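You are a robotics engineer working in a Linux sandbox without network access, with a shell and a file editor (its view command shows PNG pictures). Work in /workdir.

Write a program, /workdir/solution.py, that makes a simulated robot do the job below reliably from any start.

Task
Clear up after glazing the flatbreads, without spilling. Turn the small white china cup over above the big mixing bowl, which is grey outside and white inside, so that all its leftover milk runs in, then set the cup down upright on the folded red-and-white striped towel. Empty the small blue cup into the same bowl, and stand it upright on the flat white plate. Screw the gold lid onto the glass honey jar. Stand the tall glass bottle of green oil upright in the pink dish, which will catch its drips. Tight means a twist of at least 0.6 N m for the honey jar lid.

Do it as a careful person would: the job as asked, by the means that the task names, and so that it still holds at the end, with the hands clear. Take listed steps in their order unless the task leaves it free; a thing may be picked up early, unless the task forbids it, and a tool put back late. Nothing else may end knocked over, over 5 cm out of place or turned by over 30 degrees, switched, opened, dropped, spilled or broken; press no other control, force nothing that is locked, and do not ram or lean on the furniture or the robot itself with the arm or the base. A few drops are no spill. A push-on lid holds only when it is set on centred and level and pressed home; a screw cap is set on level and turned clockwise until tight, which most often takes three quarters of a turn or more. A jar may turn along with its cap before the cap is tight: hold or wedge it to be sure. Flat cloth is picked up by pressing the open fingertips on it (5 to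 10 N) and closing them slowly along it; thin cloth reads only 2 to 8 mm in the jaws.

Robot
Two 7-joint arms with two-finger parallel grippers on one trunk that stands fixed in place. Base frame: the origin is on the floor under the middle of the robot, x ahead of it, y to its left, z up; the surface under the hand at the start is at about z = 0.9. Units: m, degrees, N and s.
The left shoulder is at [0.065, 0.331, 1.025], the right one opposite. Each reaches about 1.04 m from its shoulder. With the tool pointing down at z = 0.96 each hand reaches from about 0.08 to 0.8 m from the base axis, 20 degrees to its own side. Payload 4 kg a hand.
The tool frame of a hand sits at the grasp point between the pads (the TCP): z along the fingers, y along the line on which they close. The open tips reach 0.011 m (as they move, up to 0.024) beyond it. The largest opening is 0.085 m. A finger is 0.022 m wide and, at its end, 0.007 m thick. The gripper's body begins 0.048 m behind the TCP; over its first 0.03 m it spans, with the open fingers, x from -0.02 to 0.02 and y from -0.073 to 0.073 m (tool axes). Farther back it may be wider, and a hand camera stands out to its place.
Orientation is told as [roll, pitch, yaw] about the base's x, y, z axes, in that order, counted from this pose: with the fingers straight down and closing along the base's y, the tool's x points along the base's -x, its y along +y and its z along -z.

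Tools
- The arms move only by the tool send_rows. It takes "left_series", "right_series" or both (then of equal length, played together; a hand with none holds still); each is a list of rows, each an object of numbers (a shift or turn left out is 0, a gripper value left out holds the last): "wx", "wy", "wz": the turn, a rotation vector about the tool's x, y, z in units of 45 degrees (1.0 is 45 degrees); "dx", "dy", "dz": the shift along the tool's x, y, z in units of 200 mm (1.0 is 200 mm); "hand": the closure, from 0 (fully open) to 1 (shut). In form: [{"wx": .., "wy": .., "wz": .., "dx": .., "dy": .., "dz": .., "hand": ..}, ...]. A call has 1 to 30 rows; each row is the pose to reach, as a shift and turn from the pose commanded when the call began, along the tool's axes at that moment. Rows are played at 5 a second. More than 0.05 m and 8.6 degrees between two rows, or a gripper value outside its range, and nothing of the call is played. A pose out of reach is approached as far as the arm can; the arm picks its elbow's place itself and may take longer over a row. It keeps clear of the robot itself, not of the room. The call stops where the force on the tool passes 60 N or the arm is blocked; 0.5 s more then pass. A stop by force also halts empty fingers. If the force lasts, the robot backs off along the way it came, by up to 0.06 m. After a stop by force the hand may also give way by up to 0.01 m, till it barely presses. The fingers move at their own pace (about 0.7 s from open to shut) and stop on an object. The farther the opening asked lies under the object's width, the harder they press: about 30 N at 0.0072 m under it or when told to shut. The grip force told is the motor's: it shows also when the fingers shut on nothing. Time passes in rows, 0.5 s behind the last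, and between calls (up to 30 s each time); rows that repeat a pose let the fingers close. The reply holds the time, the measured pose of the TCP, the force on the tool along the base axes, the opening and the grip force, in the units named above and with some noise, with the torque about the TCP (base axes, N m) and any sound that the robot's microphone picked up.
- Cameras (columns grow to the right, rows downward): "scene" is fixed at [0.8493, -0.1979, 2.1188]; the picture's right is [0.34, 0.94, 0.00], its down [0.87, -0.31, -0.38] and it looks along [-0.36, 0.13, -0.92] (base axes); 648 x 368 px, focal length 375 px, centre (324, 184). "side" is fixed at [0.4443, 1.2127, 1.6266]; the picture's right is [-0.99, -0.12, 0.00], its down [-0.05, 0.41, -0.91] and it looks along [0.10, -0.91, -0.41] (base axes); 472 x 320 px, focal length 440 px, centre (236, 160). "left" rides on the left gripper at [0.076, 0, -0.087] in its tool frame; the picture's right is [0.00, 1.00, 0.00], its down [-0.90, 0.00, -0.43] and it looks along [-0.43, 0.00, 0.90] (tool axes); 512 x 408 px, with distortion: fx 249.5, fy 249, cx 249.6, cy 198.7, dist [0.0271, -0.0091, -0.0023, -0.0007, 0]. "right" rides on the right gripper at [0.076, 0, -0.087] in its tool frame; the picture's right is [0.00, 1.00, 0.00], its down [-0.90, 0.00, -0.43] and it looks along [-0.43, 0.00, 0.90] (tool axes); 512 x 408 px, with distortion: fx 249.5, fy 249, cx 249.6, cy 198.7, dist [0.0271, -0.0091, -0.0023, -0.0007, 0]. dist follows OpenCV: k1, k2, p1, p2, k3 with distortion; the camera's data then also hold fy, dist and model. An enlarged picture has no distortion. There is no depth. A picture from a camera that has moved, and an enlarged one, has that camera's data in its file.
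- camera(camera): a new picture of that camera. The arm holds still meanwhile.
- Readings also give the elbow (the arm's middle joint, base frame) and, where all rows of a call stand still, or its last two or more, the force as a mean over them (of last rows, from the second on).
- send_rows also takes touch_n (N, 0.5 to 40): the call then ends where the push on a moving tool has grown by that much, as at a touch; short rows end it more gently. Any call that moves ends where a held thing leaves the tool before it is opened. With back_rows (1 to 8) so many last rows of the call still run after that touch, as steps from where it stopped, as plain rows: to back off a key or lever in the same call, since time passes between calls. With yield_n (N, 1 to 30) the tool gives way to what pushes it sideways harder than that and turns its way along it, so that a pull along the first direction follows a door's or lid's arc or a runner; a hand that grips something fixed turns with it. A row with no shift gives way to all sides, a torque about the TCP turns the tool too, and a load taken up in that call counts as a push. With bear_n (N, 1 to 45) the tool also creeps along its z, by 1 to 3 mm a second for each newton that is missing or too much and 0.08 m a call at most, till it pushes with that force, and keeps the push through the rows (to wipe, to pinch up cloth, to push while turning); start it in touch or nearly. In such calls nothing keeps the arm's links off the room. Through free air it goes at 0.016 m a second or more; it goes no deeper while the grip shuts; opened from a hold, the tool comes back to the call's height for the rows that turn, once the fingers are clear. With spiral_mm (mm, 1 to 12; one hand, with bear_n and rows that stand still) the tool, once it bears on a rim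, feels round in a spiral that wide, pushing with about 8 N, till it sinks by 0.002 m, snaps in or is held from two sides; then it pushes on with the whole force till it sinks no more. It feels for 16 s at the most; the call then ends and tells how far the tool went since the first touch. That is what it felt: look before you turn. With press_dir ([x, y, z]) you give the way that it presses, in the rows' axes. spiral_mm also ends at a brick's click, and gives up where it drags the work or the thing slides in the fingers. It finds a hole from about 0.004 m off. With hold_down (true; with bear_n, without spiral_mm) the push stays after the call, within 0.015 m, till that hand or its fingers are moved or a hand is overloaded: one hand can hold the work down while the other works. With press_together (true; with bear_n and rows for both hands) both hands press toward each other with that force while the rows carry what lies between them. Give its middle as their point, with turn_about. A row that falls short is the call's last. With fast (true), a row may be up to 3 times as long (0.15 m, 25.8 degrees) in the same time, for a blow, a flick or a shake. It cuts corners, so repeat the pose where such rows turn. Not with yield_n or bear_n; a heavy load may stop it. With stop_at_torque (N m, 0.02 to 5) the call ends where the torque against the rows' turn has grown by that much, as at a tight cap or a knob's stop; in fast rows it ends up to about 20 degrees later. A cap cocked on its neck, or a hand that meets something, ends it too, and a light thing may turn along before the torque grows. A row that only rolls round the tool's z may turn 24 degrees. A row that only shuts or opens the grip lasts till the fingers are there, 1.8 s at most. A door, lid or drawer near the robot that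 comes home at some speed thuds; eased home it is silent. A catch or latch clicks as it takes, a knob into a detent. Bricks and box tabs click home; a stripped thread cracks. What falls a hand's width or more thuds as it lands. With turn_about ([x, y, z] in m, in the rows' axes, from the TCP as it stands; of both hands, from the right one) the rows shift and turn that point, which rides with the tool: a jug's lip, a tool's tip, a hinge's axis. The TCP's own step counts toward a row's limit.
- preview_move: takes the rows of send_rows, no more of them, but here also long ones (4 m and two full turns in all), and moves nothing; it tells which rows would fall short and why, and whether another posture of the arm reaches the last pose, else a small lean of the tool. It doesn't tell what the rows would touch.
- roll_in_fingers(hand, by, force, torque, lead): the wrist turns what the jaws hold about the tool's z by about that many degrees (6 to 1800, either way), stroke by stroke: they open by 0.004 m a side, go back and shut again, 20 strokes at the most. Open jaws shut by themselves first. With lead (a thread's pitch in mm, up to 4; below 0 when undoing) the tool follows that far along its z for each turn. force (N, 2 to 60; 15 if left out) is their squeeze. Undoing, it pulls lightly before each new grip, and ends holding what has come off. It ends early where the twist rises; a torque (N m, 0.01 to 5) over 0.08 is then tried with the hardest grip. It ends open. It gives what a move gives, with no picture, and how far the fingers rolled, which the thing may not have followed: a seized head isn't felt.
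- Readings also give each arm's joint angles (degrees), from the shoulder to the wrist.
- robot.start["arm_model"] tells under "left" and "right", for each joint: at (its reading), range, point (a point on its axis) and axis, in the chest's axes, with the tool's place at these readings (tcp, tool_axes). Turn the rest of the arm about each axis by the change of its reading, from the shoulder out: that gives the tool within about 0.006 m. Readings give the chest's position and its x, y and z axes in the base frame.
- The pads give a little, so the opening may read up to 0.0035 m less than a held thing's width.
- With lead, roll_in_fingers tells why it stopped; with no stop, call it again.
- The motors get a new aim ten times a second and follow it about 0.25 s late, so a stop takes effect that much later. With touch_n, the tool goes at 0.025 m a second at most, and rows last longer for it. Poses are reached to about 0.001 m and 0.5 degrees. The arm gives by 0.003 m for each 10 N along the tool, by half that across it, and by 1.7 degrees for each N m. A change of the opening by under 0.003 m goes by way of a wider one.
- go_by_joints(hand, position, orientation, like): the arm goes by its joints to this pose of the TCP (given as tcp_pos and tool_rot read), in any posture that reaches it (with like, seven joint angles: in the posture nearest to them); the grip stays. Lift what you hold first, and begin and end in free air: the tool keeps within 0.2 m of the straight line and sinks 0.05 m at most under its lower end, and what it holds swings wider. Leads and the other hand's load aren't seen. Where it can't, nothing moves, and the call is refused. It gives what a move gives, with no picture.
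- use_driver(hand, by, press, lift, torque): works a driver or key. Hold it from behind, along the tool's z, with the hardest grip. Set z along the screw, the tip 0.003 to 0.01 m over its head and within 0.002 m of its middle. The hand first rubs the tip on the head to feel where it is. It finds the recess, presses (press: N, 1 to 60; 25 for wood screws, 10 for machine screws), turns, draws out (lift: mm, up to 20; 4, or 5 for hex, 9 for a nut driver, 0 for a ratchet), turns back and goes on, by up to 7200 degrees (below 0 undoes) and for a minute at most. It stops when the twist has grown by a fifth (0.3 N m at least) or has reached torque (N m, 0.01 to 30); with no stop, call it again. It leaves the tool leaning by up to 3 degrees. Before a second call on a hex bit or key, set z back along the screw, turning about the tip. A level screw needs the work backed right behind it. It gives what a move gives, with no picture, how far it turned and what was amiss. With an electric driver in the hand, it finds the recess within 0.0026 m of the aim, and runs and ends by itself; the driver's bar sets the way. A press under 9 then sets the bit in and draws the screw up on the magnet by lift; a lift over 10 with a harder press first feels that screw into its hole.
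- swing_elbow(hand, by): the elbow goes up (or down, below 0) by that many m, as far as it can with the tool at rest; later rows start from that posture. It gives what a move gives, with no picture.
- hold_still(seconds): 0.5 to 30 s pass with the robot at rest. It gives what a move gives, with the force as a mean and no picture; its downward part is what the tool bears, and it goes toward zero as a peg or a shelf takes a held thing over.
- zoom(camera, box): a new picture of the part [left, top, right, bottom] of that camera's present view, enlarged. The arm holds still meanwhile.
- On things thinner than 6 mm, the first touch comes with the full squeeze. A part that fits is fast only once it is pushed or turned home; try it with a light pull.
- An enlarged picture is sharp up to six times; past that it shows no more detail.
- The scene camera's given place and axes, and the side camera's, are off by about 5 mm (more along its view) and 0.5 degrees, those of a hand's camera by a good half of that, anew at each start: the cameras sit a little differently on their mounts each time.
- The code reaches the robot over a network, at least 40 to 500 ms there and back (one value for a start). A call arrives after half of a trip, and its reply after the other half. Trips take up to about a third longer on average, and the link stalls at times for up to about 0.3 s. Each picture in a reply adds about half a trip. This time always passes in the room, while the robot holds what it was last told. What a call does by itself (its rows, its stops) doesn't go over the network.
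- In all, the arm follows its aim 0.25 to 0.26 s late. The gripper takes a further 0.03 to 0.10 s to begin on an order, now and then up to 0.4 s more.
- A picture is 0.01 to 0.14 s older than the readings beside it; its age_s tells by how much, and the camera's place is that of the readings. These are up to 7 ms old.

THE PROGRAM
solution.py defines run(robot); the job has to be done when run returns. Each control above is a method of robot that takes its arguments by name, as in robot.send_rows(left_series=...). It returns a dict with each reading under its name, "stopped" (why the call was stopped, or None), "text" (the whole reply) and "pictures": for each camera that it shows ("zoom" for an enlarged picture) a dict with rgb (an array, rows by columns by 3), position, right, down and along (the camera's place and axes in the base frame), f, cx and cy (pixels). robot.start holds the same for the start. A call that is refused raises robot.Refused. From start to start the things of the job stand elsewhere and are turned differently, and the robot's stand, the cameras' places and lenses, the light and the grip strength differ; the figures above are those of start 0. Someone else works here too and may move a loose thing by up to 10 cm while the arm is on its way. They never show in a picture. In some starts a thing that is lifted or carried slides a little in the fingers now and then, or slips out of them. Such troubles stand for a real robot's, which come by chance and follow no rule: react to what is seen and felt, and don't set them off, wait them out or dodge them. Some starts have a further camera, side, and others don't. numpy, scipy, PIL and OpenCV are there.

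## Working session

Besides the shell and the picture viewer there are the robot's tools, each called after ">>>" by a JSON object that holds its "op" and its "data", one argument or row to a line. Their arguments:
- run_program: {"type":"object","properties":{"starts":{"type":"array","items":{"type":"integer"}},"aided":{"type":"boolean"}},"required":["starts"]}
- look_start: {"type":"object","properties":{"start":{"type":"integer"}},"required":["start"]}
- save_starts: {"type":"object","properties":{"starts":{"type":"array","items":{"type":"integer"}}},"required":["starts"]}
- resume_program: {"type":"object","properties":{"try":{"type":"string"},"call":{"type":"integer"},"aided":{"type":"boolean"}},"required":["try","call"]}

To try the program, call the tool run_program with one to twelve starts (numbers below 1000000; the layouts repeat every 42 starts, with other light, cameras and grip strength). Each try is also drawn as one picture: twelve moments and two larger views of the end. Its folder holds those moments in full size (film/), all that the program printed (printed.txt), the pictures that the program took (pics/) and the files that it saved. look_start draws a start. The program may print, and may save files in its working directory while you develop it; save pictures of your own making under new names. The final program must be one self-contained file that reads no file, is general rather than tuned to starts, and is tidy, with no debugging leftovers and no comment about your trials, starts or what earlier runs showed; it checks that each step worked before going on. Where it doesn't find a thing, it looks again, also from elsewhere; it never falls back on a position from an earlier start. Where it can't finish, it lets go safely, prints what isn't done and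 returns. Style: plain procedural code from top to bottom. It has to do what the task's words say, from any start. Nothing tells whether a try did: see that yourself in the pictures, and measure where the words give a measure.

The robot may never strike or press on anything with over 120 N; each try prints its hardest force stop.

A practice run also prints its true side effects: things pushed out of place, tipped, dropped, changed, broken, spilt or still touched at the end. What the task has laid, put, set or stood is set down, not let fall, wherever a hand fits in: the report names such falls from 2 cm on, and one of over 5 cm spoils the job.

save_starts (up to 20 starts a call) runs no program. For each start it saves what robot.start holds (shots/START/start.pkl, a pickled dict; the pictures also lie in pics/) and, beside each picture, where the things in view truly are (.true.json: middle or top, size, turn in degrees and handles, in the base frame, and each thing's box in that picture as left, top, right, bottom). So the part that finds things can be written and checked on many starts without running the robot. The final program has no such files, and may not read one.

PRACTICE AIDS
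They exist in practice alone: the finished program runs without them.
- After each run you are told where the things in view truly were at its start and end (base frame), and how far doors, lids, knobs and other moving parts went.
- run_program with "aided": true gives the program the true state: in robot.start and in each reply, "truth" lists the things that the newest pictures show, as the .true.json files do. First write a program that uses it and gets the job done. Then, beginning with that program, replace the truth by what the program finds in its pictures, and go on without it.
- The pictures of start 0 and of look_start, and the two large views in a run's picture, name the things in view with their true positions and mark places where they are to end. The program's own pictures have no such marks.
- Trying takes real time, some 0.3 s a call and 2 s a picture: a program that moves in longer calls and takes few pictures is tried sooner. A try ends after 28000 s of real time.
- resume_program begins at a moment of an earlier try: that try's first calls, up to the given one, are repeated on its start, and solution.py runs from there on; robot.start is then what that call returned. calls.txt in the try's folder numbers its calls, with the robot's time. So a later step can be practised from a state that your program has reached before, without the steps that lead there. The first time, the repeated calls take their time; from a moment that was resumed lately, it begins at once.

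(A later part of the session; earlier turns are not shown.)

```bash
cd /workdir; sed -n 361,700p parts/50_job.py; cat dev/aid.py dev/ed.py dev/all.sh
```

```text
    if follow(helper, plan["legs"][0], stride=0.005, touch_n=8):
        raise Trouble("the fingers bumped the jar")
    grip(helper, "jar", make_grasp(), 0.062, 0.074)
    return [plan["legs"][0][0], plan["entry"]]


def take_closed_jar():
    """Take hold of the lid that already sits on the jar; gives the hand."""
    def stages(hand):
        around, jar = surroundings(hand, ["jar", "lid"]), places["jar"]
        return [([[to(jar, JAR_TOP + SIGHT_HEIGHT, back=CAMERA_AHEAD)]], make_grasp(), around),
                ([[to(jar, JAR_TOP + 0.045), to(z=LID_SEATED - 0.002)]], make_grasp(), around),
                ([[to(turn=-90)]], make_grasp(), around)]

    hand = enter([plan for hand in HANDS for plan in
                  search(hand, stages(hand)[1:], entry_ways(stages(hand)[0][0][0][0], ALL_ROUND, [0]))], "jar")["hand"]
    close_in(hand, "jar", lambda: stages(hand))
    above, down = advance(hand, stages(hand)[1:], "to the jar")
    follow(hand, above, stride=0.03, opening=FULL_OPENING)
    if follow(hand, down, stride=0.005, touch_n=6):
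        raise Trouble("the fingers came down on the lid")
    grip(hand, "jar", make_grasp(0.06), 0.055, 0.063)
    return hand


def close_jar():
    if "jar" in state["done"]:
        return
    if "lid" in state["done"]:
        need("jar")
        hand = take_closed_jar()
    else:
        need("jar", "lid")
        hand = set_lid_on()
        state["done"].add("lid")
        places.pop("lid")
        state["held"][hand] = "jar", dict(state["held"][hand][1], origin=way_now(hand))
    screw(hand, 270, 0.3, 8)
    home = state.setdefault("jar home", places["jar"])
    helper = other_hand(hand)
    way_out = hold_jar(hand, helper)
    if not tighten(hand):
        raise Trouble("the lid does not come tight")
    state["done"].add("jar")
    release(helper, FULL_OPENING)
    follow(helper, way_out, stride=0.02)
    park(helper, partner=True)
    if level_distance(home, places["jar"]) > 0.02:
        for plan in carry_plans(hand, home)[:1]:
            carry_jar(hand, plan["legs"][0])
    release(hand, FULL_OPENING)
    shift(hand, 0.08 * UP, stride=0.02)


# ---------------------------------------------------------------- the bottle

NECK = TABLE + 0.338
BOTTLE_LIFT, BOTTLE_WEIGHT = 0.057, 16.3
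DISH_HEIGHT, DISH_RIM, PUSH_OPENING = 0.041, 0.071, 0.06
IN_PLACE = 0.03
LOADED_REACH = 0.835   # the arm cannot bear the full bottle much farther from its shoulder


def bottle_grasp(lean):
    _, up = level_axes(lean)
    load = [[*(-drop * up), radius] for drop, radius in ((0.08, 0.036), (0.15, 0.047), (0.22, 0.047), (0.29, 0.047), (0.32, 0.045))]
    return make_grasp(0.03, load=load, weight=BOTTLE_WEIGHT)


def bottle_stages(hand, lean, dish):
    bottle, full = places["bottle"], bottle_grasp(lean)
    free, over = surroundings(hand, ["bottle"]), surroundings(hand, ["bottle", "dish"])
    return {
        "sight": ([[to(bottle, NECK + 0.07, back=0.13)]], make_grasp(), surroundings(hand)),
        "take": ([[to(bottle, NECK, back=0.07), to(bottle, back=0.004)]], make_grasp(), free),
        "lift": ([[to(z=NECK + BOTTLE_LIFT)]], full, over),
        "carry": ([[to(dish, turn=turn)] for turn in range(-105, 106, 15)], full, over),
        "set down": ([[to(z=NECK + SEAT["dish"])]], full, over),
        "leave": ([[to(back=0.1)]], make_grasp(), over)}


def bottle_plans(dish):
    plans = []
    for hand in HANDS:
        if level_distance(dish, shoulder_of(hand)) < LOADED_REACH + 0.02:
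            for lean in (70, 86):
                stages = bottle_stages(hand, lean, dish)
                plans += search(hand, onward(stages, "take"), entry_ways(stages["sight"][0][0][0], range(-120, 121, 10), [lean]))
    return plans


def dish_can_slide(start, goal):
    path = np.linspace(start, goal, 12)[1:]
    gaps = [np.linalg.norm((path - place)[:, :2], axis=1) - SHAPES[name][0][0]
            for name, place in places.items() if name != "dish"]
    return np.min(gaps + [clutter_distance(path[:, 0], path[:, 1])]) > SHAPES["dish"][0][0] + 0.008


def draw_stages(hand, grasp, goal):
    rim, around = TABLE + DISH_HEIGHT, surroundings(hand, ["dish"])
    return [([[to(places["dish"], rim + 0.06, back=0.04)]], grasp, around),
            ([[to(places["dish"], rim + 0.03), to(z=rim - 0.002)]], grasp, around),
            ([[to(goal), to(z=rim + 0.06)]], grasp, around)]


def draw_plans(goal):
    plans = []
    for hand in HANDS:
        for side in (1, -1):
            stages = draw_stages(hand, make_grasp(PINCH_OPENING, [0, side * DISH_RIM, 0]), goal)
            plans += search(hand, stages[1:], entry_ways(stages[0][0][0][0], range(-90, 91, 10), (50, 60, 70)))
    return plans


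def push_stages(hand, start, goal):
    """Push the dish, with the bottle in it, between the open fingertips."""
    grasp, around = make_grasp(PUSH_OPENING), surroundings(hand, ["dish", "bottle"])
    return [([[to(start, TABLE + 0.09, back=0.125)]], grasp, around),
            ([[to(start, TABLE + 0.027, back=0.1)]], grasp, around),
            ([[to(goal, back=0.08), to(goal, TABLE + 0.09, back=0.14)]], grasp, around)]


def push_plans(start, goal):
    azimuths = azimuth_of(goal - start) + np.array([0, -8, 8, -16, 16])
    return [plan for hand in HANDS for stages in [push_stages(hand, start, goal)]
            for plan in search(hand, stages[1:], entry_ways(stages[0][0][0][0], azimuths, (45, 55, 65)))]


def drawing_choice():
    """Where to slide the dish so that an arm can bear the bottle there, with plans for it; or None."""
    dish, goals, choices = places["dish"], [], []
    for hand in HANDS:
        azimuth = azimuth_of(dish - shoulder_of(hand))
        goals += [(shoulder_of(hand) + reach * heading(azimuth + turn)) * [1, 1, 0] + TABLE * UP
                  for reach in (LOADED_REACH - 0.01, LOADED_REACH - 0.035) for turn in np.arange(-8, 8.1, 2)]
    goals = sorted((goal for goal in goals if dish_can_slide(dish, goal)), key=lambda goal: level_distance(goal, dish))
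    for goal in goals[:10]:
        plans = draw_plans(goal)
        pushes = push_plans(goal, dish) if level_distance(goal, dish) > IN_PLACE else [{"cost": 0}]
        if plans and pushes and bottle_plans(goal):
            choices.append((sum(min(plan["cost"] for plan in part) for part in (plans, pushes)), goal, plans))
            if choices[-1][0] < 60:
                break
    return min(choices, key=lambda choice: choice[0])[1:] if choices else None


def draw_dish(goal, plans):
    """Slide the empty dish to the goal by its rim."""
    dish, plan = places["dish"], enter(plans, "dish")
    hand, grasp = plan["hand"], plan["grasp"]
    close_in(hand, "dish", lambda: draw_stages(hand, grasp, goal))
    if level_distance(dish, places["dish"]) > 0.02:
        raise Trouble("the dish has been moved")
    state.setdefault("dish home", places["dish"])
    above, pinch = advance(hand, draw_stages(hand, grasp, goal)[1:], "to the dish")
    follow(hand, above, grasp["point"], stride=0.02, opening=PINCH_OPENING)
    if follow(hand, pinch, grasp["point"], stride=0.005, touch_n=6):
        raise Trouble("the fingers came down on the dish")
    grip(hand, "dish", grasp, 0.004, 0.016)
    follow(hand, resolve(pinch, to(goal)), grasp["point"], stride=0.02, eased=8)
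    places["dish"] = goal
    release(hand, PINCH_OPENING)
    shift(hand, 0.06 * UP, stride=0.02)
    set_fingers(hand, FULL_OPENING)
    park(hand)


def hanging_offset(hand):
    """How far the held bottle's weight hangs beside the TCP."""
    offsets = []
    for _ in range(3):
        call("hold_still", seconds=0.5)
        offsets.append(np.cross(reading(hand, "ft_torque"), UP) / BOTTLE_WEIGHT)
    return np.mean(offsets, axis=0)


def carry_bottle(plans, aside=None):
    """Take the bottle by its neck and stand it in the dish, or else on the spot aside."""
    plan = enter(plans, "bottle")
    hand, lean = plan["hand"], plan["entry"][4]

    def goal():
        return places["dish"] if aside is None else aside

    def rest(first):
        return onward(bottle_stages(hand, lean, goal()), first)

    def ways(stage):
        return advance(hand, rest(stage), f"with the bottle ({stage})")

    set_fingers(hand, FULL_OPENING)
    close_in(hand, "bottle", lambda: rest("sight"), 0.02)
    before, neck = ways("take")
    follow(hand, before, stride=0.025)
    if follow(hand, neck, stride=0.005, touch_n=4):
        raise Trouble("the fingers bumped the bottle")
    grip(hand, "bottle", bottle_grasp(lean), 0.025, 0.035)
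    follow(hand, ways("lift"), eased=12)
    if reading(hand, "contact_force")[2] > -0.6 * BOTTLE_WEIGHT:
        raise Trouble("the bottle did not come up")
    has_moved(hand, "dish")
    follow(hand, ways("carry"), eased=30)
    for _ in range(3):
        check_hold(hand)
        if has_moved(hand, "dish"):
            follow(hand, ways("carry"), eased=15)
        aim = goal() - np.clip(1.2 * hanging_offset(hand), -0.015, 0.015)
        follow(hand, resolve(way_now(hand), to(aim)), eased=10)
        if lower(hand, np.zeros(3), BOTTLE_LIFT + 0.015, 13) and way_now(hand)[2] < NECK + 0.02:
            break
        follow(hand, resolve(way_now(hand), to(z=NECK + BOTTLE_LIFT)), eased=10)
    else:
        raise Trouble("the bottle finds no footing")
    note("bottle", way_now(hand))
    release(hand, FULL_OPENING)
    follow(hand, resolve(way_now(hand), to(back=0.1)), stride=0.02)
    park(hand)


def make_room():
    """Stand the bottle on a bare spot from which it no longer bars the way to the dish."""
    bottle = places["bottle"]
    away = azimuth_of(bottle - places["dish"])
    for spot in [bottle + distance * heading(away + turn) for distance in (0.14, 0.2, 0.26) for turn in (0, -35, 35, -70, 70)]:
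        plans = bottle_plans(spot) if is_bare(spot, "bottle") else []
        places["bottle"] = spot
        helps = plans and drawing_choice()
        places["bottle"] = bottle
        if helps:
            return carry_bottle(plans, spot)
    raise Trouble("the dish is too far for the bottle, and there is no room to draw it near")


def stand_bottle():
    for _ in range(5):
        need("dish", "bottle")
        if level_distance(places["bottle"], places["dish"]) < 0.04:
            return
        if plans := bottle_plans(places["dish"]):
            carry_bottle(plans)
        elif choice := drawing_choice():
            draw_dish(*choice)
        else:
            make_room()
    raise Trouble("the bottle is not in the dish")


def return_dish():
    """Push the dish back to its place, if it had to be drawn near."""
    home = state.get("dish home")
    if home is None or level_distance(home, places["dish"]) < IN_PLACE:
        return
    need("dish")
    hand = enter(push_plans(places["dish"], home), "dish")["hand"]
    set_fingers(hand, PUSH_OPENING)
    look_by_hand(hand, "dish", 0.03)
    follow(hand, advance(hand, push_stages(hand, places["dish"], home)[1:], "to the dish"), stride=0.005, touch_n=6)
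    there, away = advance(hand, push_stages(hand, places["dish"], home)[2:], "behind the dish")
    if follow(hand, there, stride=0.005, touch_n=25):
        raise Trouble("the dish does not slide")
    follow(hand, away, stride=0.02)
    places["bottle"] = places["bottle"] + home - places["dish"]
    places["dish"] = home
    park(hand)
    need("dish")
    if level_distance(home, places["dish"]) > IN_PLACE:
        raise Trouble("the dish is not back in its place")


# ---------------------------------------------------------------- the job

def put_down(hand):
    """Set down what a hand still holds, where it was taken if it is in the air, and open the hand."""
    name, grasp = state["held"][hand]
    point, origin = grasp["point"], grasp["origin"]
    way = way_now(hand, point)
    if still_holds(hand):
        if way[2] > origin[2] + 0.025 and name != "jar":
            options = [[to(z=max(way[2], origin[2] + 0.055), lean=origin[4], roll=0), to(origin, turn=turn),
                        to(z=origin[2] + 0.035)] for turn in TURNS]
            for plan in search(hand, [(options, grasp, surroundings(hand, [name]))])[:1]:
                follow(hand, plan["legs"][0], point, stride=0.03, eased=10)
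        lower(hand, point, max(way_now(hand, point)[2] - origin[2], 0) + 0.025, 3 + 0.6 * grasp["weight"])
    note(name, way_now(hand, point))
    release(hand, PINCH_OPENING if name in (*CUPS, "dish") else FULL_OPENING)


def back_off(hand):
    """Let go safely and draw the fingers straight back."""
    take_measured(hand)
    if hand in state["held"]:
        put_down(hand)
    if not is_parked(hand):
        shift(hand, -0.085 * measured_pose(hand)[1][:, 2], stride=0.02)
    set_fingers(hand, FULL_OPENING)


def attempt(words, step, *things):
    """Carry out a step, and tell if it did not come off. True if it did."""
    try:
        step(*things)
        return True
    except Trouble as trouble:
        print(f"Trying to {words}: {trouble}.")
        return False


def accomplish(words, step, *things):
    """Try a step up to three times, each time ending with both arms out of the way. True if it came off."""
    for _ in range(3):
        done = attempt(words, step, *things)
        if not done:
            for hand in level_hand_first():
                attempt("let go", back_off, hand)
        attempt("take the arms away", park_both)
        if done:
            return True
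    return False


def run(robot):
    begin(robot)
    accomplish("look over the table", survey)
    steps = [("empty the white cup into the bowl and stand it on the towel", clear_cup, "white cup", "towel"),
             ("empty the blue cup into the bowl and stand it on the plate", clear_cup, "blue cup", "plate"),
             ("screw the lid onto the honey jar", close_jar),
             ("stand the oil bottle in the dish", stand_bottle),
             ("have the dish in its place", return_dish)]
    for step in steps:
        accomplish(*step)
    # A second round finds whether everything still holds, and mends what does not.
    undone = [step[0] for step in steps if not accomplish(*step)]
    print("Not done: " + "; ".join(undone) + "." if undone else "All done.")


# ================================================================ DEV AID (aided runs only)
import json, time, traceback
_NAMES = {'stoneware mixing bowl': 'bowl', 'folded tea towel': 'towel', 'side plate': 'plate', 'deep dish': 'dish',
          'honey jar': 'jar', 'honey jar lid': 'lid', 'olive oil bottle': 'bottle'}
_TRUE, _N, _LOG, _MODE = {}, [0, None], open('log.txt', 'w'), 'AIDMODE'
_call0, _spot0, _fine0, _run0, _enter0 = call, spot, fine_spot, run, enter


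def _log(*a):
    print(*a, file=_LOG, flush=True)


def _take(o):
    cups = [t for t in o.get('truth', ()) if t['name'] == 'ramekin']
    new = {_NAMES[t['name']]: t for t in o.get('truth', ()) if t['name'] in _NAMES}
    if len(cups) == 2:
        new['white cup'], new['blue cup'] = cups
    elif cups and 'white cup' in _TRUE:
        new[min(CUPS, key=lambda c: level_distance(_TRUE[c]['centre'], cups[0]['centre']))] = cups[0]
    held = [h for h, _ in state['held'].values()]
    for k, t in new.items():
        if k in _TRUE and k not in held and level_distance(t['centre'], _TRUE[k]['centre']) > 0.006:
            _log('   MOVED', k, _TRUE[k]['centre'], '->', t['centre'], 'tilt', t['tilt'])
    _TRUE.update(new)


def call(control, **a):
    _N[0] += 1
    try:
        r = _call0(control, **a)
    except Refusal as e:
        _N[0] -= 1
        _log('REFUSED', control, a, e)
        raise
    if 'truth' in r and r.get('pictures'):
        _take(r)
    for p in r.get('pictures', {}).values():
        p['n'] = _N[0]
        p['cam'] = a.get('camera', '?') + ('Z' if control == 'zoom' else '')
        p['truth'] = {k: [*t['centre'][:2], t['foot_top_z'][0], t['tilt']] for k, t in _TRUE.items()}
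    if 'time' in r and control != 'camera':
        h = a.get('hand') or next((k[:-7] for k in a if k.endswith('_series')), None) or _N[1] or 'left'
        _N[1] = h
        fn = [f.name for f in traceback.extract_stack()[:-1] if f.name not in ('follow', 'shift', '<module>')][-2:]
        _log(_N[0], 't%.1f' % r['time'], '/'.join(fn), h[0], len(a.get(h + '_series', ())), 'p', r[h + '_tcp_pos'], 'r', r[h + '_tool_rot'], 'F', r[h + '_contact_force'], 'T', r[h + '_ft_torque'],
             'w', r[h + '_gripper_width'], 'q', [round(x) for x in r[h + '_joint angles']],
             {k: v for k, v in r.items() if (k not in state['robot'].start or k == 'stopped' and v) and 'joints allow' not in k and 'mean' not in k and k != 'truth'} or '')
    return r


def _judge(kind, name, picture, near, reach, place, score):
    t = picture.get('truth', {}).get(name)
    if t is None:
        _log('   look', kind, name, picture.get('cam'), picture.get('n'), 'score %.2f' % score, place.round(4))
        return place, score
    if name in CUPS and _MODE != 'truth':
        t = min((picture['truth'][c] for c in CUPS), key=lambda q: level_distance(q, place))
    true = np.array([t[0], t[1], near[2]])
    _log('   look', kind, name, picture['cam'], picture['n'], 'err', ((place - true)[:2] * 1000).round(1), 'score %.2f' % score, 'off %.0f' % (level_distance(near, true) * 1000))
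    with open('looks.jsonl', 'a') as f:
        print(json.dumps(dict(kind=kind, name=name, n=picture['n'], cam=picture['cam'], near=near.tolist(), reach=reach, truth=picture['truth'], place=place.tolist(), score=score, screens=_SCREENS[0], taken=_SCREENS[1])), file=f)
    if _MODE == 'truth' and kind == 'spot':
        good = score > FAIR_SCORE and level_distance(place, true) < (0.006 if 'scene' not in picture['cam'] else 0.0)
        if not good:
            return (true, 0.9) if level_distance(near, true) < reach else (place, 0.0)
    return place, score


_SCREENS, _screens0 = [None, None], screens


def screens(sought):
    found = _screens0(sought)
    _SCREENS[0] = found.round(4).tolist()
    return found


def spot(name, picture, near, reach, taken=()):
    _SCREENS[1] = [[*np.round(p, 4).tolist(), float(r)] for p, r in taken]
    return _judge('spot', name, picture, near, reach, *_spot0(name, picture, near, reach, taken))


def fine_spot(name, picture, near):
    return _judge('fine', name, picture, near, 0.012, *_fine0(name, picture, near))


def enter(plans, name, partner=False):
    p = _enter0(plans, name, partner)
    _log('== ENTER', name, p['hand'], 'cost %.0f' % p['cost'], p['entry'].round(3), p['grasp']['point'].round(3))
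    return p


def run(robot):
    state['held'] = {}
    _take(robot.start)
    _print = print
    globals()['print'] = lambda *a, **k: (_print(*a, **k), 'file' in k or _print('!!!!', *a, file=_LOG, flush=True))
    _run0(robot)
    call('camera', camera='scene')
    print('blueness', {k: round(v, 3) for k, v in state['blueness'].items()}, 'cpu %.0f' % time.process_time())
def sub(f,*pairs):
    s=open(f).read()
    for a,b in pairs:
        assert s.count(a)==1,(f,a,s.count(a))
        s=s.replace(a,b)
    open(f,'w').write(s)
def between(f,a,b,new):
    s=open(f).read(); i=s.index(a); j=s.index(b,i) if b else len(s)
    open(f,'w').write(s[:i]+new+s[j:])
#!/bin/bash
cd /workdir; export OMP_NUM_THREADS=1 OPENBLAS_NUM_THREADS=1
A=$(echo $1 | tr ',' '\n' | awk 'NR%2==1' | paste -sd,); B=$(echo $1 | tr ',' '\n' | awk 'NR%2==0' | paste -sd,)
timeout 570 python3 dev/fake.py built.py $A $2 > /tmp/f0.txt 2>&1 &
[ -n "$B" ] && timeout 570 python3 dev/fake.py built.py $B $2 > /tmp/f1.txt 2>&1 || : > /dev/null
wait
cat /tmp/f0.txt /tmp/f1.txt | cut -c1-200 | uniq | awk '/^start/{printf "%s ", $0; next} /^All done/{printf "OK"; next} {print}'
```

```bash
cd /workdir; cat dev/fake.py; cat dev/t_looks.py dev/looks.py dev/vis.py dev/t_held.py; ls runs | tail -30
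```

```text
# kinematic stand-in with crude contacts: python3 dev/fake.py solution.py START [seed for moving things]
import sys,glob,pickle,json,time,os
exec(open(sys.argv[1]).read())
NAMES={'stoneware mixing bowl':'bowl','folded tea towel':'towel','side plate':'plate','deep dish':'dish','honey jar':'jar','honey jar lid':'lid','olive oil bottle':'bottle'}
def truth(s):
    out={}
    for f in glob.glob(f'/workdir/shots/{s}/pics/000_*.true.json'):
        T=json.load(open(f))['things']
        for t in T:
            if t['name'] in NAMES: out[NAMES[t['name']]]=np.array([*t['centre'][:2],TABLE])
        c=[t for t in T if t['name']=='ramekin']
        if len(c)==2: out['white cup'],out['blue cup']=[np.array([*t['centre'][:2],TABLE]) for t in c]
    return out
class Fake:
    class Refused(Exception): pass
    def __init__(s,n):
        s.start=pickle.load(open(f'/workdir/shots/{n}/start.pkl','rb'))
        s.W={}
        for m in (n+42,n-42,n):
            if os.path.exists(f'/workdir/shots/{m}'): s.W.update(truth(m))
        s.q={h:np.radians(s.start[h+'_joint angles']) for h in HANDS}; s.t=0; s.w={h:0.085 for h in HANDS}; s.held={}; s.turned=0; s.on=False; s.calls=0; s.pics=0; s.gbj=0
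    def pose(s,h):
        p,R,_,_=forward(h,s.q[h][None]); return p[0],R[0]
    def rd(s,**extra):
        o={k:v for k,v in s.start.items() if k!='pictures'}; o['time']=round(s.t,1); s.calls+=1
        for h in s.q:
            p,R=s.pose(h); o[h+'_tcp_pos']=p.round(4).tolist(); o[h+'_tool_rot']=Rotation.from_matrix(R@TOOL_DOWN).as_euler('xyz',degrees=True).round(1).tolist(); o[h+'_joint angles']=np.degrees(s.q[h]).round(1).tolist()
            o[h+'_gripper_width']=s.w[h]; o[h+'_ft_torque']=[0,0,0.9 if s.turned>265 and s.held.get(h,[0])[0]=='lid' else 0]; o[h+'_contact_force']=[0,0,{'bottle':-16.3,'jar':-5}.get(s.held.get(h,[0])[0],0)]
        o.update(extra); return o
    def support(s,n):
        p=s.W[n]
        for a,b in PAIRS:
            if a==n and level_distance(p,s.W[b])<(0.003 if n=='lid' else 0.04): return TABLE+{'towel':0.017,'plate':0.006,'dish':0.005,'jar':0.0885}[b]
        return TABLE
    def fingers(s,h,c):
        want=0.085*(1-c); p,R=s.pose(h)
        if h in s.held:
            if want>s.w[h]: s.held.pop(h); s.w[h]=want
            return
        s.w[h]=want
        if c<0.99: return
        for n,pl in s.W.items():
            d=level_distance(p,pl); z=p[2]-pl[2]
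            w=(0.0088 if 'cup' in n and abs(d-0.04)<0.012 and z<0.055 else 0.0084 if n=='dish' and abs(d-0.071)<0.012 and z<0.05 else 0.059 if n=='lid' and d<0.01 and z<0.03 else
               0.068 if n=='jar' and d<0.015 and z<0.07 else 0.03 if n=='bottle' and d<0.015 and 0.3<z<0.36 else None)
            if w: s.w[h]=w; s.held[h]=(n,R.T@(pl-p)); return
    def send_rows(s,**k):
        for h in s.q:
            if h+'_series' not in k: continue
            p0,R0=s.pose(h); s.t+=0.6; lp,lR=p0,R0
            assert len(k[h+'_series'])<=30
            for i,r in enumerate(k[h+'_series']):
                s.t+=0.2
                p=p0+R0@[0.2*r.get(a,0) for a in('dx','dy','dz')]; R=R0@Rotation.from_rotvec([45*r.get(a,0) for a in('wx','wy','wz')],degrees=True).as_matrix()
                dv=Rotation.from_matrix(lR.T@R).as_rotvec(degrees=True)
                if np.linalg.norm(p-lp)>0.0501 or np.linalg.norm(dv)>8.6: print('!!row too long',np.linalg.norm(p-lp),dv); raise s.Refused('long')
                lp,lR=p,R
                n=s.held.get(h,[None])[0]; stop=False
                if n and 'touch_n' in k:
                    foot=p+R@s.held[h][1]; sup=s.support(n) if not(n=='lid' and s.on) else TABLE+0.0857
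                    if foot[2]<sup: p=p+(sup-foot[2])*UP; stop=True; s.on|=n=='lid'
                if n=='lid' and s.on and 'bear_n' in k:
                    s.turned+=dv[2]; p=p.copy(); p[2]=TABLE+0.1095-0.0028*min(s.turned,270)/270
                    stop='stop_at_torque' in k and s.turned>(272 if k['stop_at_torque']>0.5 else 262)
                q,e=inverse(h,s.q[h][None],p[None],R[None],8); s.q[h]=q[0]; rg=state['arms'][h]['range']
                if e[0]>0.002 or (q<rg[:,0]-0.02).any() or (q>rg[:,1]+0.02).any(): print('!!short',h,e,np.degrees(q).round())
                if n:
                    s.W[n]=p+R@s.held[h][1]
                    if n=='lid' and s.on: s.W['jar']=s.W['lid']-0.0857*UP
                elif 'touch_n' in k and 0.05<s.w[h]<0.07 and p[2]<TABLE+0.04 and level_distance(p,s.W['dish'])<0.08:
                    d=R[:,2]*[1,1,0]; mv=(p+0.08*d/np.linalg.norm(d)-s.W['dish'])*[1,1,0]; s.W['dish']=s.W['dish']+mv; s.W['bottle']=s.W['bottle']+mv
                if 'hand' in r: s.fingers(h,r['hand'])
                if stop: return s.rd(**{f'stopped in row {i} ({h} hand)':'as asked'})
        return s.rd()
    def go_by_joints(s,hand,position,orientation,like):
        d=0.7+np.abs(np.degrees(s.q[hand])-like).max()/21; s.t+=d; s.gbj+=d; s.q[hand]=np.radians(like); return s.rd()
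    def camera(s,**k): s.pics+=1; return {'pictures':{k['camera']:s.start['pictures'][k['camera']]}}
    def hold_still(s,seconds): s.t+=seconds; return s.rd()
    def zoom(s,**k): s.pics+=1; return {'pictures':{'zoom':s.start['pictures']['scene']}}
def spot(name,picture,near,reach,taken=()):
    p=R.W[name]; return np.array([*p[:2],near[2]]),(0.9 if level_distance(p,near)<reach else 0)
def fine_spot(name,picture,near): return spot(name,picture,near,0.012)
def enlarge(camera,picture,name,*a): R.pics+=1; screens(name); return picture
def clear_view(picture,screens): return np.ones(picture['rgb'].shape[:2],np.float32)
def blueness(picture,place): return 0.3*(level_distance(place,R.W['blue cup'])<0.01)
_enter=enter
def enter(plans,name,partner=False):
    p=_enter(plans,name,partner); LOG.append('%s:%s%d'%(name[:5],p['hand'][0],p['cost']-3*p['grasp'].get('lean',0))+('/%d'%p['entry'][4] if 'cup' in name else '')); return p
if __name__=='__main__':
    np.set_printoptions(precision=3,suppress=True,linewidth=200)
    for n in sys.argv[2].split(','):
        LOG=[]; t=time.process_time(); R=Fake(int(n)); print('start',n); run(R); print('   cpu %.0f sim %.0f (joints %.0f) calls %d pics %d'%(time.process_time()-t,R.t,R.gbj,R.calls,R.pics),*LOG,flush=True)
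import json,sys,glob,numpy as np,collections
D=collections.defaultdict(list)
for run in sys.argv[1:]:
    L=[json.loads(l) for l in open(run+'/looks.jsonl')]
    def err(d):
        t=d['truth']; c=[t[d['name']]] if 'cup' not in d['name'] else [t['white cup'],t['blue cup']]
        return min(((np.array(d['place'][:2])-q[:2])*1000 for q in c),key=np.linalg.norm)
    off=np.median([err(d) for d in L[:18] if d['cam']=='sceneZ'],axis=0)
    for d in L:
        e=err(d)-(off if 'scene' in d['cam'] else 0); cam=d['cam'] if 'scene' in d['cam'] else 'hand'+d['kind'][0]
        D[(d['name'],cam)].append((np.linalg.norm(e),d['score'],run.split('start')[1],d['n']))
    print(run,off.round(1))
for k,v in sorted(D.items()):
    e=np.array([x[0] for x in v]); s=np.array([x[1] for x in v])
    print('%-10s %-7s n%3d err med %4.1f max %5.1f score min %.2f med %.2f '%(*k,len(v),np.median(e),e.max(),s.min(),np.median(s)),' '.join('%s#%d:%.0f/%.2f'%(x[2],x[3],x[0],x[1]) for x in sorted(v,reverse=True)[:6] if x[0]>8 or x[1]<0.5))
exec(open('/workdir/dev/vis.py').read())
def looks(pattern='runs/01[3-9]_start*'):
    """every logged look with the file of its picture"""
    out=[]
    for run in sorted(glob.glob(pattern)):
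        if not os.path.exists(run+'/looks.jsonl'): continue
        calls=[l.split() for l in open(run+'/calls.txt')]
        pics=[f for f in sorted(glob.glob(run+'/pics/*.png')) if not os.path.basename(f).startswith('000')]
        files=dict(zip([int(c[0]) for c in calls if c[3] in('camera','zoom')],pics))
        for l in open(run+'/looks.jsonl'):
            d=json.loads(l); d.update(run=run,s=int(run.split('start')[1]),file=files.get(d['n']),near=np.array(d['near']))
            d['true']=np.array([*d['truth'][d['name']][:2],d['near'][2]])
            if d['file']: out.append(d)
    return out
def sheet(out,ims,ncol,H):
    ims=[cv2.resize(i,None,fx=H/i.shape[0],fy=H/i.shape[0],interpolation=cv2.INTER_AREA) for i in ims]
    h=max(i.shape[0] for i in ims); w=max(i.shape[1] for i in ims)
    M=np.zeros((h*((len(ims)+ncol-1)//ncol),w*ncol,3),np.uint8)
    for k,i in enumerate(ims): M[(k//ncol)*h:(k//ncol)*h+i.shape[0],(k%ncol)*w:(k%ncol)*w+i.shape[1]]=i
    cv2.imwrite(out,M[...,::-1])
def draw_circle(im,p,c,r,col=(0,255,0)):
    a=np.linspace(0,2*np.pi,40); P=c+r*np.column_stack([np.cos(a),np.sin(a),0*a]); u,v=project(p,P)
    cv2.polylines(im,[np.int32(np.column_stack([u-0.5,v-0.5])*16)],False,col,1,cv2.LINE_AA,4)
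import sys,glob,json,pickle,time,os
for f in sorted(glob.glob('/workdir/parts/[0-4]*.py')): exec(open(f).read())
np.set_printoptions(precision=3,suppress=True,linewidth=220)
NAMES={'stoneware mixing bowl':'bowl','folded tea towel':'towel','side plate':'plate','deep dish':'dish','honey jar':'jar','honey jar lid':'lid','olive oil bottle':'bottle'}
def truth(s):
    out={}
    for f in glob.glob(f'/workdir/shots/{s}/pics/000_*.true.json'):
        T=json.load(open(f))['things']
        for t in T:
            if t['name'] in NAMES: out[NAMES[t['name']]]=np.array([*t['centre'][:2],TABLE])
        c=[t for t in T if t['name']=='ramekin']
        if len(c)==2: out['white cup'],out['blue cup']=[np.array([*t['centre'][:2],TABLE]) for t in c]
    return out
def load(png):
    d=json.load(open(png[:-4]+'.json')); d={k:(np.array(v) if isinstance(v,list) else v) for k,v in d.items()}
    d['rgb']=cv2.imread(png)[...,::-1].copy(); return develop(d)
import json,re,sys,glob,numpy as np
from scipy.spatial.transform import Rotation
np.set_printoptions(precision=1,suppress=True,linewidth=200)
for run in sys.argv[1:]:
    L={}
    for l in open(run+'/log.txt'):
        m=re.match(r'(\d+) t\S+ (\S+) (.) \d+ p (\[.*?\]) r (\[.*?\]) F (\[.*?\]) T (\[.*?\]) w (\S+)',l)
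        if m: L[int(m[1])]=(m[2],np.array(eval(m[4])),np.array(eval(m[5])),float(m[8]))
    seen=set(); print(run)
    for l in open(run+'/looks.jsonl'):
        d=json.loads(l); ks=[k for k in L if k<d['n']]
        if not ks or max(ks) in seen: continue
        seen.add(max(ks)); fn,p,r,w=L[max(ks)]; R=Rotation.from_euler('xyz',r,degrees=True).as_matrix()@np.diag([-1,1,-1])
        for n,t in d['truth'].items():
            if t[2]>0.93 and n!='lid' or n=='lid' and t[2]>1.0: print('   ',d['n'],n,'w %.1f'%(w*1000),'xy rel',((np.array(t[:2])-p[:2])@np.array([R[:2,1],[R[1,1],-R[0,1]]]).T)*1000,'foot %.1f'%((t[2]-p[2])*1000),'tilt',t[3])
012_start10
012_start11
012_start17
012_start27
012_start35
012_start39
012_start59
012_start8
013_start0
013_start12
013_start17
013_start21
013_start3
013_start30
013_start39
013_start8
014_start101
014_start106
014_start111
014_start114
014_start117
014_start124
014_start84
014_start87
014_start89
014_start92
014_start94
014_start96
015_start114
015_start96
```

```bash
cd /workdir; for r in runs/014_start{114,101,84,92}; do echo $r; grep -n "tighten" $r/log.txt | cut -d' ' -f1-5,10-26 | cut -c1-200 | head -24; done; cat runs/014_start101/printed.txt
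```

```text
runs/014_start114
143:140 t248.7 tighten/screw r 29 r [0.2, 0.6, 143.1] F [1.1, -0.1, 1.4] T [0.0, 0.02, -0.09] w 0.0586 q [-14, 31,
144:141 t249.5 close_jar/tighten r 1 r [0.2, 0.6, 141.2] F [-0.3, 0.7, 1.0] T [0.04, -0.05, 0.59] w 0.0586 q [-13, 30,
145:142 t250.6 close_jar/tighten r 0 r [0.3, 0.5, 141.2] F [-0.9, 0.8, 0.4] T [-0.06, -0.01, 0.54] w 0.0586 q [-13, 31,
146:143 t251.6 close_jar/tighten r 1 r [0.5, 0.6, 140.0] F [-2.6, -0.3, 0.1] T [-0.17, 0.25, 0.73] w 0.0586 q [-13, 31,
147:144 t252.7 close_jar/tighten r 0 r [0.6, 0.6, 139.9] F [-3.1, 0.1, -0.2] T [-0.23, 0.24, 0.69] w 0.0586 q [-13, 31,
148:145 t253.5 close_jar/tighten r 1 r [0.6, 0.4, 139.1] F [-4.1, 1.2, -0.3] T [-0.27, 0.18, 0.71] w 0.0586 q [-13, 31,
149:146 t254.6 close_jar/tighten r 0 r [0.5, 0.4, 139.1] F [-3.3, 1.0, 1.1] T [-0.22, 0.14, 0.71] w 0.0586 q [-13, 31,
150:147 t255.4 close_jar/tighten r 1 r [0.3, 0.5, 138.5] F [-2.5, 1.3, -0.2] T [-0.09, 0.09, 0.73] w 0.0586 q [-13, 31,
151:148 t256.5 close_jar/tighten r 0 r [0.2, 0.5, 138.4] F [-2.5, 1.2, 0.1] T [-0.05, 0.11, 0.72] w 0.0586 q [-13, 31,
152:149 t257.3 close_jar/tighten r 1 r [0.2, 0.5, 137.3] F [-2.7, 0.3, 0.4] T [-0.08, 0.02, 0.78] w 0.0586 q [-13, 31,
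153:150 t258.4 close_jar/tighten r 0 r [0.3, 0.6, 137.3] F [-3.4, 0.8, 0.7] T [-0.1, 0.13, 0.77] w 0.0586 q [-13, 31,
154:151 t267.1 tighten/screw r 29 r [0.9, 1.7, 23.7] F [-28.3, 1.4, 10.3] T [0.08, 0.47, 0.13] w 0.0 q [2, 32,
runs/014_start101
156:150 t253.3 tighten/screw r 26 r [0.0, -0.6, 83.9] F [0.4, -0.6, -2.5] T [0.13, 0.08, -0.12] w 0.0585 q [-24, 11,
157:151 t254.1 close_jar/tighten r 1 r [0.0, -0.5, 82.5] F [-0.2, -1.0, -5.8] T [-0.06, 0.07, 0.55] w 0.0585 q [-24, 11,
158:152 t255.2 close_jar/tighten r 0 r [0.0, -0.5, 82.1] F [-0.4, -0.6, -4.6] T [-0.01, 0.0, 0.61] w 0.0585 q [-24, 11,
159:153 t256.0 close_jar/tighten r 1 r [0.0, -0.5, 80.6] F [0.0, -1.1, -5.2] T [0.01, 0.1, 0.59] w 0.0585 q [-24, 11,
160:154 t257.1 close_jar/tighten r 0 r [0.0, -0.5, 80.3] F [-0.7, -0.5, -4.3] T [0.02, 0.07, 0.7] w 0.0585 q [-24, 11,
161:155 t257.9 close_jar/tighten r 1 r [0.1, -0.4, 79.6] F [-2.1, -1.5, -4.0] T [-0.04, 0.01, 0.73] w 0.0585 q [-24, 11,
162:156 t259.0 close_jar/tighten r 0 r [0.2, -0.4, 79.6] F [-1.3, -2.1, -4.0] T [-0.07, 0.07, 0.72] w 0.0585 q [-24, 11,
163:157 t259.8 close_jar/tighten r 1 r [0.1, -0.4, 78.6] F [-2.0, -1.3, -2.4] T [0.05, 0.16, 0.81] w 0.0588 q [-24, 11,
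164:158 t260.9 close_jar/tighten r 0 r [0.0, -0.4, 78.5] F [-2.6, -1.6, -3.5] T [0.04, 0.15, 0.81] w 0.0588 q [-24, 11,
runs/014_start84
126:123 t275.1 tighten/screw r 28 r [-0.2, -0.2, 98.2] F [-0.4, 0.6, 0.1] T [-0.08, -0.02, -0.16] w 0.0594 q [-56, 21,
127:124 t276.1 close_jar/tighten r 1 r [-0.3, -0.2, 96.6] F [0.1, -1.8, -0.2] T [-0.04, -0.07, 0.59] w 0.0594 q [-55, 21,
128:125 t277.5 close_jar/tighten r 0 r [-0.3, -0.2, 96.5] F [-0.1, -1.4, 0.0] T [0.0, -0.06, 0.63] w 0.0594 q [-55, 21,
129:126 t278.6 close_jar/tighten r 1 r [-0.2, -0.2, 95.4] F [-1.8, -1.5, 1.0] T [-0.02, -0.02, 0.72] w 0.0594 q [-55, 21,
130:127 t280.0 close_jar/tighten r 0 r [-0.3, -0.2, 95.3] F [-1.1, -1.1, -0.2] T [0.01, -0.04, 0.66] w 0.0594 q [-55, 21,
131:128 t281.1 close_jar/tighten r 1 r [-0.3, -0.2, 94.5] F [-0.6, -1.2, 3.0] T [0.0, 0.04, 0.68] w 0.0594 q [-55, 21,
132:129 t282.4 close_jar/tighten r 0 r [-0.2, -0.2, 94.4] F [-1.1, -1.2, 3.6] T [-0.01, 0.07, 0.7] w 0.0594 q [-55, 21,
133:130 t283.5 close_jar/tighten r 1 r [-0.1, -0.2, 93.5] F [-1.5, -0.7, 0.2] T [-0.02, 0.01, 0.74] w 0.0594 q [-55, 21,
134:131 t284.9 close_jar/tighten r 0 r [0.0, -0.2, 93.5] F [-1.2, -0.9, -0.1] T [0.0, 0.0, 0.73] w 0.0594 q [-55, 21,
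135:132 t286.0 close_jar/tighten r 1 r [0.1, -0.1, 92.7] F [-1.6, -1.5, -0.1] T [0.0, 0.04, 0.83] w 0.0594 q [-54, 21,
136:133 t287.4 close_jar/tighten r 0 r [0.1, -0.2, 92.6] F [-1.6, -2.4, 0.5] T [0.0, 0.1, 0.75] w 0.0594 q [-54, 21,
137:134 t294.2 tighten/screw r 23 r [0.0, -0.5, 3.0] F [-0.8, 1.7, 10.0] T [0.05, 0.09, 0.9] w 0.0579 q [-39, 18,
142:139 t306.0 tighten/screw r 29 r [0.0, -0.6, 179.6] F [-0.1, 1.1, 0.1] T [-0.04, -0.07, -0.03] w 0.0587 q [-63, 24,
143:140 t307.1 close_jar/tighten r 1 r [0.0, -0.6, 178.1] F [-0.7, -1.2, -0.2] T [-0.09, -0.02, 0.61] w 0.0587 q [-63, 24,
144:141 t308.4 close_jar/tighten r 0 r [0.1, -0.6, 178.0] F [-1.3, -1.1, 0.4] T [-0.01, -0.03, 0.65] w 0.0587 q [-63, 24,
145:142 t309.6 close_jar/tighten r 1 r [0.0, -0.6, 177.4] F [-0.3, -0.5, 0.2] T [0.04, 0.03, 0.95] w 0.0587 q [-63, 24,
146:143 t310.9 close_jar/tighten r 0 r [0.0, -0.6, 177.4] F [-1.3, -1.4, 0.6] T [0.0, 0.0, 0.98] w 0.0587 q [-63, 24,
runs/014_start92
123:121 t227.8 tighten/screw r 29 r [-0.4, -1.0, 118.6] F [-1.0, 0.4, 0.0] T [0.0, -0.02, -0.25] w 0.0594 q [-18, 17,
124:122 t228.7 close_jar/tighten r 1 r [-0.2, -0.9, 117.0] F [-0.7, -0.7, 0.8] T [0.1, -0.11, 0.59] w 0.0594 q [-18, 17,
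125:123 t229.8 close_jar/tighten r 0 r [-0.2, -0.9, 117.0] F [-0.8, 0.5, 0.1] T [0.13, -0.13, 0.6] w 0.0594 q [-18, 17,
126:124 t230.7 close_jar/tighten r 1 r [-0.2, -0.8, 115.8] F [0.5, -0.3, 0.5] T [0.13, -0.2, 0.7] w 0.0594 q [-18, 17,
127:125 t231.8 close_jar/tighten r 0 r [-0.3, -0.8, 115.8] F [-0.3, -0.3, 0.4] T [0.18, -0.19, 0.64] w 0.0594 q [-18, 17,
128:126 t232.7 close_jar/tighten r 1 r [-0.3, -0.9, 114.8] F [-1.0, 0.0, 0.2] T [0.11, -0.28, 0.74] w 0.0594 q [-18, 17,
129:127 t233.8 close_jar/tighten r 0 r [-0.5, -0.9, 114.7] F [-0.9, -0.2, 0.3] T [0.18, -0.3, 0.69] w 0.0594 q [-18, 17,
130:128 t234.6 close_jar/tighten r 1 r [-0.6, -1.0, 113.9] F [0.1, -0.5, 0.2] T [0.13, -0.28, 0.75] w 0.0594 q [-18, 17,
131:129 t235.7 close_jar/tighten r 0 r [-0.7, -0.9, 113.8] F [-1.3, -1.3, -0.5] T [0.19, -0.38, 0.77] w 0.0594 q [-18, 17,
132:130 t236.5 close_jar/tighten r 1 r [-0.8, -1.1, 113.1] F [-1.0, -1.2, -0.1] T [0.06, -0.4, 0.8] w 0.0594 q [-18, 17,
133:131 t237.7 close_jar/tighten r 0 r [-1.0, -1.1, 113.1] F [0.0, -1.5, -0.1] T [0.11, -0.47, 0.76] w 0.0594 q [-18, 17,
134:132 t240.5 tighten/screw r 28 r [-0.4, -0.9, 85.5] F [-0.6, -0.4, 0.2] T [-0.02, 0.0, -0.02] w 0.0585 q [-14, 17,
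135:133 t241.3 close_jar/tighten r 1 r [-0.5, -0.9, 84.0] F [-0.2, 0.2, -0.8] T [-0.07, 0.01, 0.77] w 0.0585 q [-13, 17,
136:134 t242.4 close_jar/tighten r 0 r [-0.4, -0.9, 84.0] F [-1.5, 0.6, 0.4] T [0.08, 0.01, 0.66] w 0.0585 q [-13, 17,
137:135 t243.2 close_jar/tighten r 1 r [-0.4, -0.9, 83.5] F [-2.8, 1.6, -0.3] T [0.01, 0.02, 0.96] w 0.0585 q [-13, 17,
138:136 t244.3 close_jar/tighten r 0 r [-0.4, -0.9, 83.5] F [-2.1, 1.0, 0.3] T [0.04, 0.0, 0.96] w 0.0585 q [-13, 17,
All done.
blueness {'bottle': np.float32(0.039), 'dish': np.float32(0.035), 'bowl': np.float32(0.089), 'towel': np.float32(0.045), 'plate': np.float32(0.191), 'jar': np.float32(0.203), 'lid': np.float32(0.014), 'white cup': np.float32(0.034), 'blue cup': np.float32(0.257)} cpu 33
```

```bash
cd /workdir; python3 dev/t_looks.py runs/014_start* 2>&1 | cut -c1-220; python3 dev/t_held.py runs/014_start* | grep -v " lid " | grep -E "bottle|runs" | head -70
```

```text
runs/014_start101 [-2.7  5.8]
runs/014_start106 [-4.2 -6.2]
runs/014_start111 [21.8 -4.3]
runs/014_start114 [-5.5 16.1]
runs/014_start117 [-12.8 -13. ]
runs/014_start124 [-0.8 -2.2]
runs/014_start84 [-11.2  16.3]
runs/014_start87 [-9.8  2.2]
runs/014_start89 [ 4.3 -0.4]
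runs/014_start92 [10.4 -7.8]
runs/014_start94 [ -9.2 -13.6]
runs/014_start96 [-10.5  -1.6]
blue cup   hands   n 26 err med  5.9 max   8.4 score min 0.77 med 0.86  94#77:8/0.83 124#60:8/0.91
blue cup   scene   n 12 err med 15.2 max  25.0 score min 0.55 med 0.69  111#21:25/0.65 94#22:24/0.70 101#44:24/0.75 96#22:22/0.78 114#21:22/0.71 92#21:17/0.55
blue cup   sceneZ  n 37 err med  3.6 max   7.6 score min 0.77 med 0.85  
bottle     hands   n 21 err med  5.4 max  11.5 score min 0.57 med 0.78  106#158:11/0.59 101#188:11/0.82 92#183:9/0.85 111#167:8/0.74 114#221:8/0.78
bottle     scene   n 12 err med  3.9 max  10.9 score min 0.74 med 0.87  111#5:11/0.84
bottle     sceneZ  n146 err med  3.7 max  12.3 score min 0.60 med 0.89  111#87:12/0.91 111#148:12/0.92 111#6:12/0.91 111#58:11/0.92 111#23:11/0.92 111#162:11/0.92
bowl       scene   n 12 err med  2.8 max   7.9 score min 0.69 med 0.74  
bowl       sceneZ  n 88 err med  3.4 max   7.7 score min 0.47 med 0.78  124#68:8/0.47
dish       hands   n 15 err med  3.1 max  26.7 score min 0.00 med 0.85  84#164:27/0.00
dish       scene   n 12 err med  4.4 max  11.7 score min 0.85 med 0.93  101#7:12/0.95 117#7:10/0.93 94#7:8/0.93
dish       sceneZ  n111 err med  5.3 max  14.9 score min 0.02 med 0.93  101#195:15/0.87 101#193:15/0.92 101#184:14/0.92 87#161:11/0.87 117#191:11/0.94 117#211:11/0.94
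jar        handf   n 12 err med  2.9 max   6.8 score min 0.80 med 0.98  
jar        hands   n 39 err med  6.8 max 1189.9 score min -0.00 med 0.46  114#323:1190/-0.00 114#361:1190/0.00 114#190:1190/0.00 114#285:1190/-0.00 114#283:781/0.47 114#188:779/0.34
jar        scene   n 24 err med  7.7 max 304.5 score min -0.00 med 0.49  114#165:304/0.00 114#336:304/-0.00 114#260:304/-0.00 114#298:304/-0.00 114#165:59/0.03 114#336:59/0.03
jar        sceneZ  n 98 err med 284.2 max 896.7 score min -0.00 med 0.00  114#182:897/0.00 114#277:876/0.00 114#353:876/0.00 114#315:876/0.00 114#267:870/0.00 114#305:868/0.00
lid        handf   n 25 err med  2.6 max   7.5 score min 0.79 med 0.97  
lid        hands   n 15 err med  3.0 max  13.6 score min 0.80 med 0.90  101#38:14/0.90
lid        scene   n 18 err med  5.9 max 846.5 score min -0.00 med 0.51  101#17:847/0.05 96#17:795/0.15 96#86:795/0.13 101#17:779/0.08 94#17:763/0.28 101#17:476/-0.00
lid        sceneZ  n 46 err med  5.1 max 1071.9 score min 0.00 med 0.63  101#34:1072/0.01 101#29:905/0.00 101#20:849/0.23 101#32:848/0.13 101#27:848/0.13 101#24:846/0.00
plate      hands   n 12 err med  3.2 max  14.0 score min 0.63 med 0.77  89#94:14/0.63 92#79:8/0.69
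plate      scene   n 12 err med  3.6 max   5.6 score min 0.55 med 0.75  
plate      sceneZ  n 49 err med  2.7 max   6.8 score min 0.63 med 0.87  
towel      hands   n 12 err med 10.5 max  22.0 score min 0.45 med 0.47  106#48:22/0.48 84#55:16/0.47 87#49:15/0.53 89#51:14/0.47 94#67:13/0.47 96#49:11/0.46
towel      scene   n 12 err med  4.5 max   6.4 score min 0.71 med 0.78  
towel      sceneZ  n 56 err med  3.2 max  24.2 score min 0.55 med 0.93  114#47:24/0.96 89#45:20/1.02 106#42:19/1.04 89#43:14/1.01 101#69:12/0.94
white cup  hands   n 30 err med  4.9 max  13.2 score min 0.71 med 0.79  96#29:13/0.83 96#50:12/0.80 94#30:9/0.79
white cup  scene   n 12 err med  3.4 max  23.1 score min 0.66 med 0.78  124#19:23/0.79 111#19:22/0.75 117#19:21/0.66 84#19:17/0.75
white cup  sceneZ  n 39 err med  2.8 max   6.0 score min 0.74 med 0.81  
runs/014_start101
    193 bottle w 29.3 xy rel [-0.2  6.6] foot -337.9 tilt 0
    195 bottle w 29.3 xy rel [0.3 6.2] foot -337.0 tilt 0
runs/014_start106
    163 bottle w 29.9 xy rel [0.9 6.9] foot -337.6 tilt 0
    165 bottle w 29.9 xy rel [0.8 6.5] foot -340.5 tilt 0
runs/014_start111
    172 bottle w 29.5 xy rel [1.  4.3] foot -338.4 tilt 0
    174 bottle w 29.5 xy rel [0.3 4.2] foot -339.7 tilt 0
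runs/014_start114
    226 bottle w 29.3 xy rel [-1.4  2.8] foot -337.9 tilt 0
    228 bottle w 29.3 xy rel [0.4 3.5] foot -336.8 tilt 0
runs/014_start117
    164 bottle w 29.4 xy rel [ 0.7 -6.8] foot -338.6 tilt 1
    166 bottle w 29.4 xy rel [ 1.  -6.2] foot -338.7 tilt 0
    211 bottle w 29.6 xy rel [ 0.6 -6. ] foot -339.1 tilt 1
    213 bottle w 29.6 xy rel [ 1.3 -6.1] foot -338.0 tilt 0
runs/014_start124
    154 bottle w 30.2 xy rel [ 0.3 -4.5] foot -337.0 tilt 1
    156 bottle w 30.2 xy rel [ 0.6 -2.1] foot -338.7 tilt 0
    189 bottle w 29.0 xy rel [-0.7 -2.7] foot -338.2 tilt 1
    191 bottle w 29.0 xy rel [ 0.8 -1.5] foot -338.3 tilt 0
runs/014_start84
    161 bottle w 29.3 xy rel [ 1.5 -5.8] foot -339.2 tilt 1
    163 bottle w 29.3 xy rel [ 1.6 -3.6] foot -339.5 tilt 0
runs/014_start87
    159 bottle w 29.7 xy rel [-1. -4.] foot -338.6 tilt 0
    161 bottle w 29.7 xy rel [-0.8 -4.6] foot -337.9 tilt 0
runs/014_start89
    177 bottle w 29.8 xy rel [ 1.8 -3.4] foot -338.5 tilt 1
    179 bottle w 29.8 xy rel [ 0.8 -2.3] foot -338.2 tilt 0
runs/014_start92
    153 bottle w 29.7 xy rel [-0.6  0.3] foot -337.9 tilt 0
    155 bottle w 29.7 xy rel [-0.6  1.5] foot -338.4 tilt 1
    188 bottle w 29.7 xy rel [-1.4  1. ] foot -340.4 tilt 0
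    190 bottle w 29.7 xy rel [-0.1  8. ] foot -339.0 tilt 1
runs/014_start94
    168 bottle w 29.6 xy rel [ 0.7 -3. ] foot -338.7 tilt 0
    170 bottle w 29.6 xy rel [ 0.3 -2.4] foot -338.3 tilt 0
runs/014_start96
    204 bottle w 31.3 xy rel [ 0.1 -7. ] foot -359.1 tilt 0
    206 bottle w 31.3 xy rel [1.8 4. ] foot -362.8 tilt 4
    225 bottle w 29.8 xy rel [-0.1 -9.9] foot -337.1 tilt 0
    227 bottle w 29.8 xy rel [ 0.6 -9.7] foot -339.0 tilt 0
    263 bottle w 30.3 xy rel [ -0. -10.] foot -337.7 tilt 0
    265 bottle w 30.3 xy rel [ 0.3 -9.5] foot -337.4 tilt 0
```

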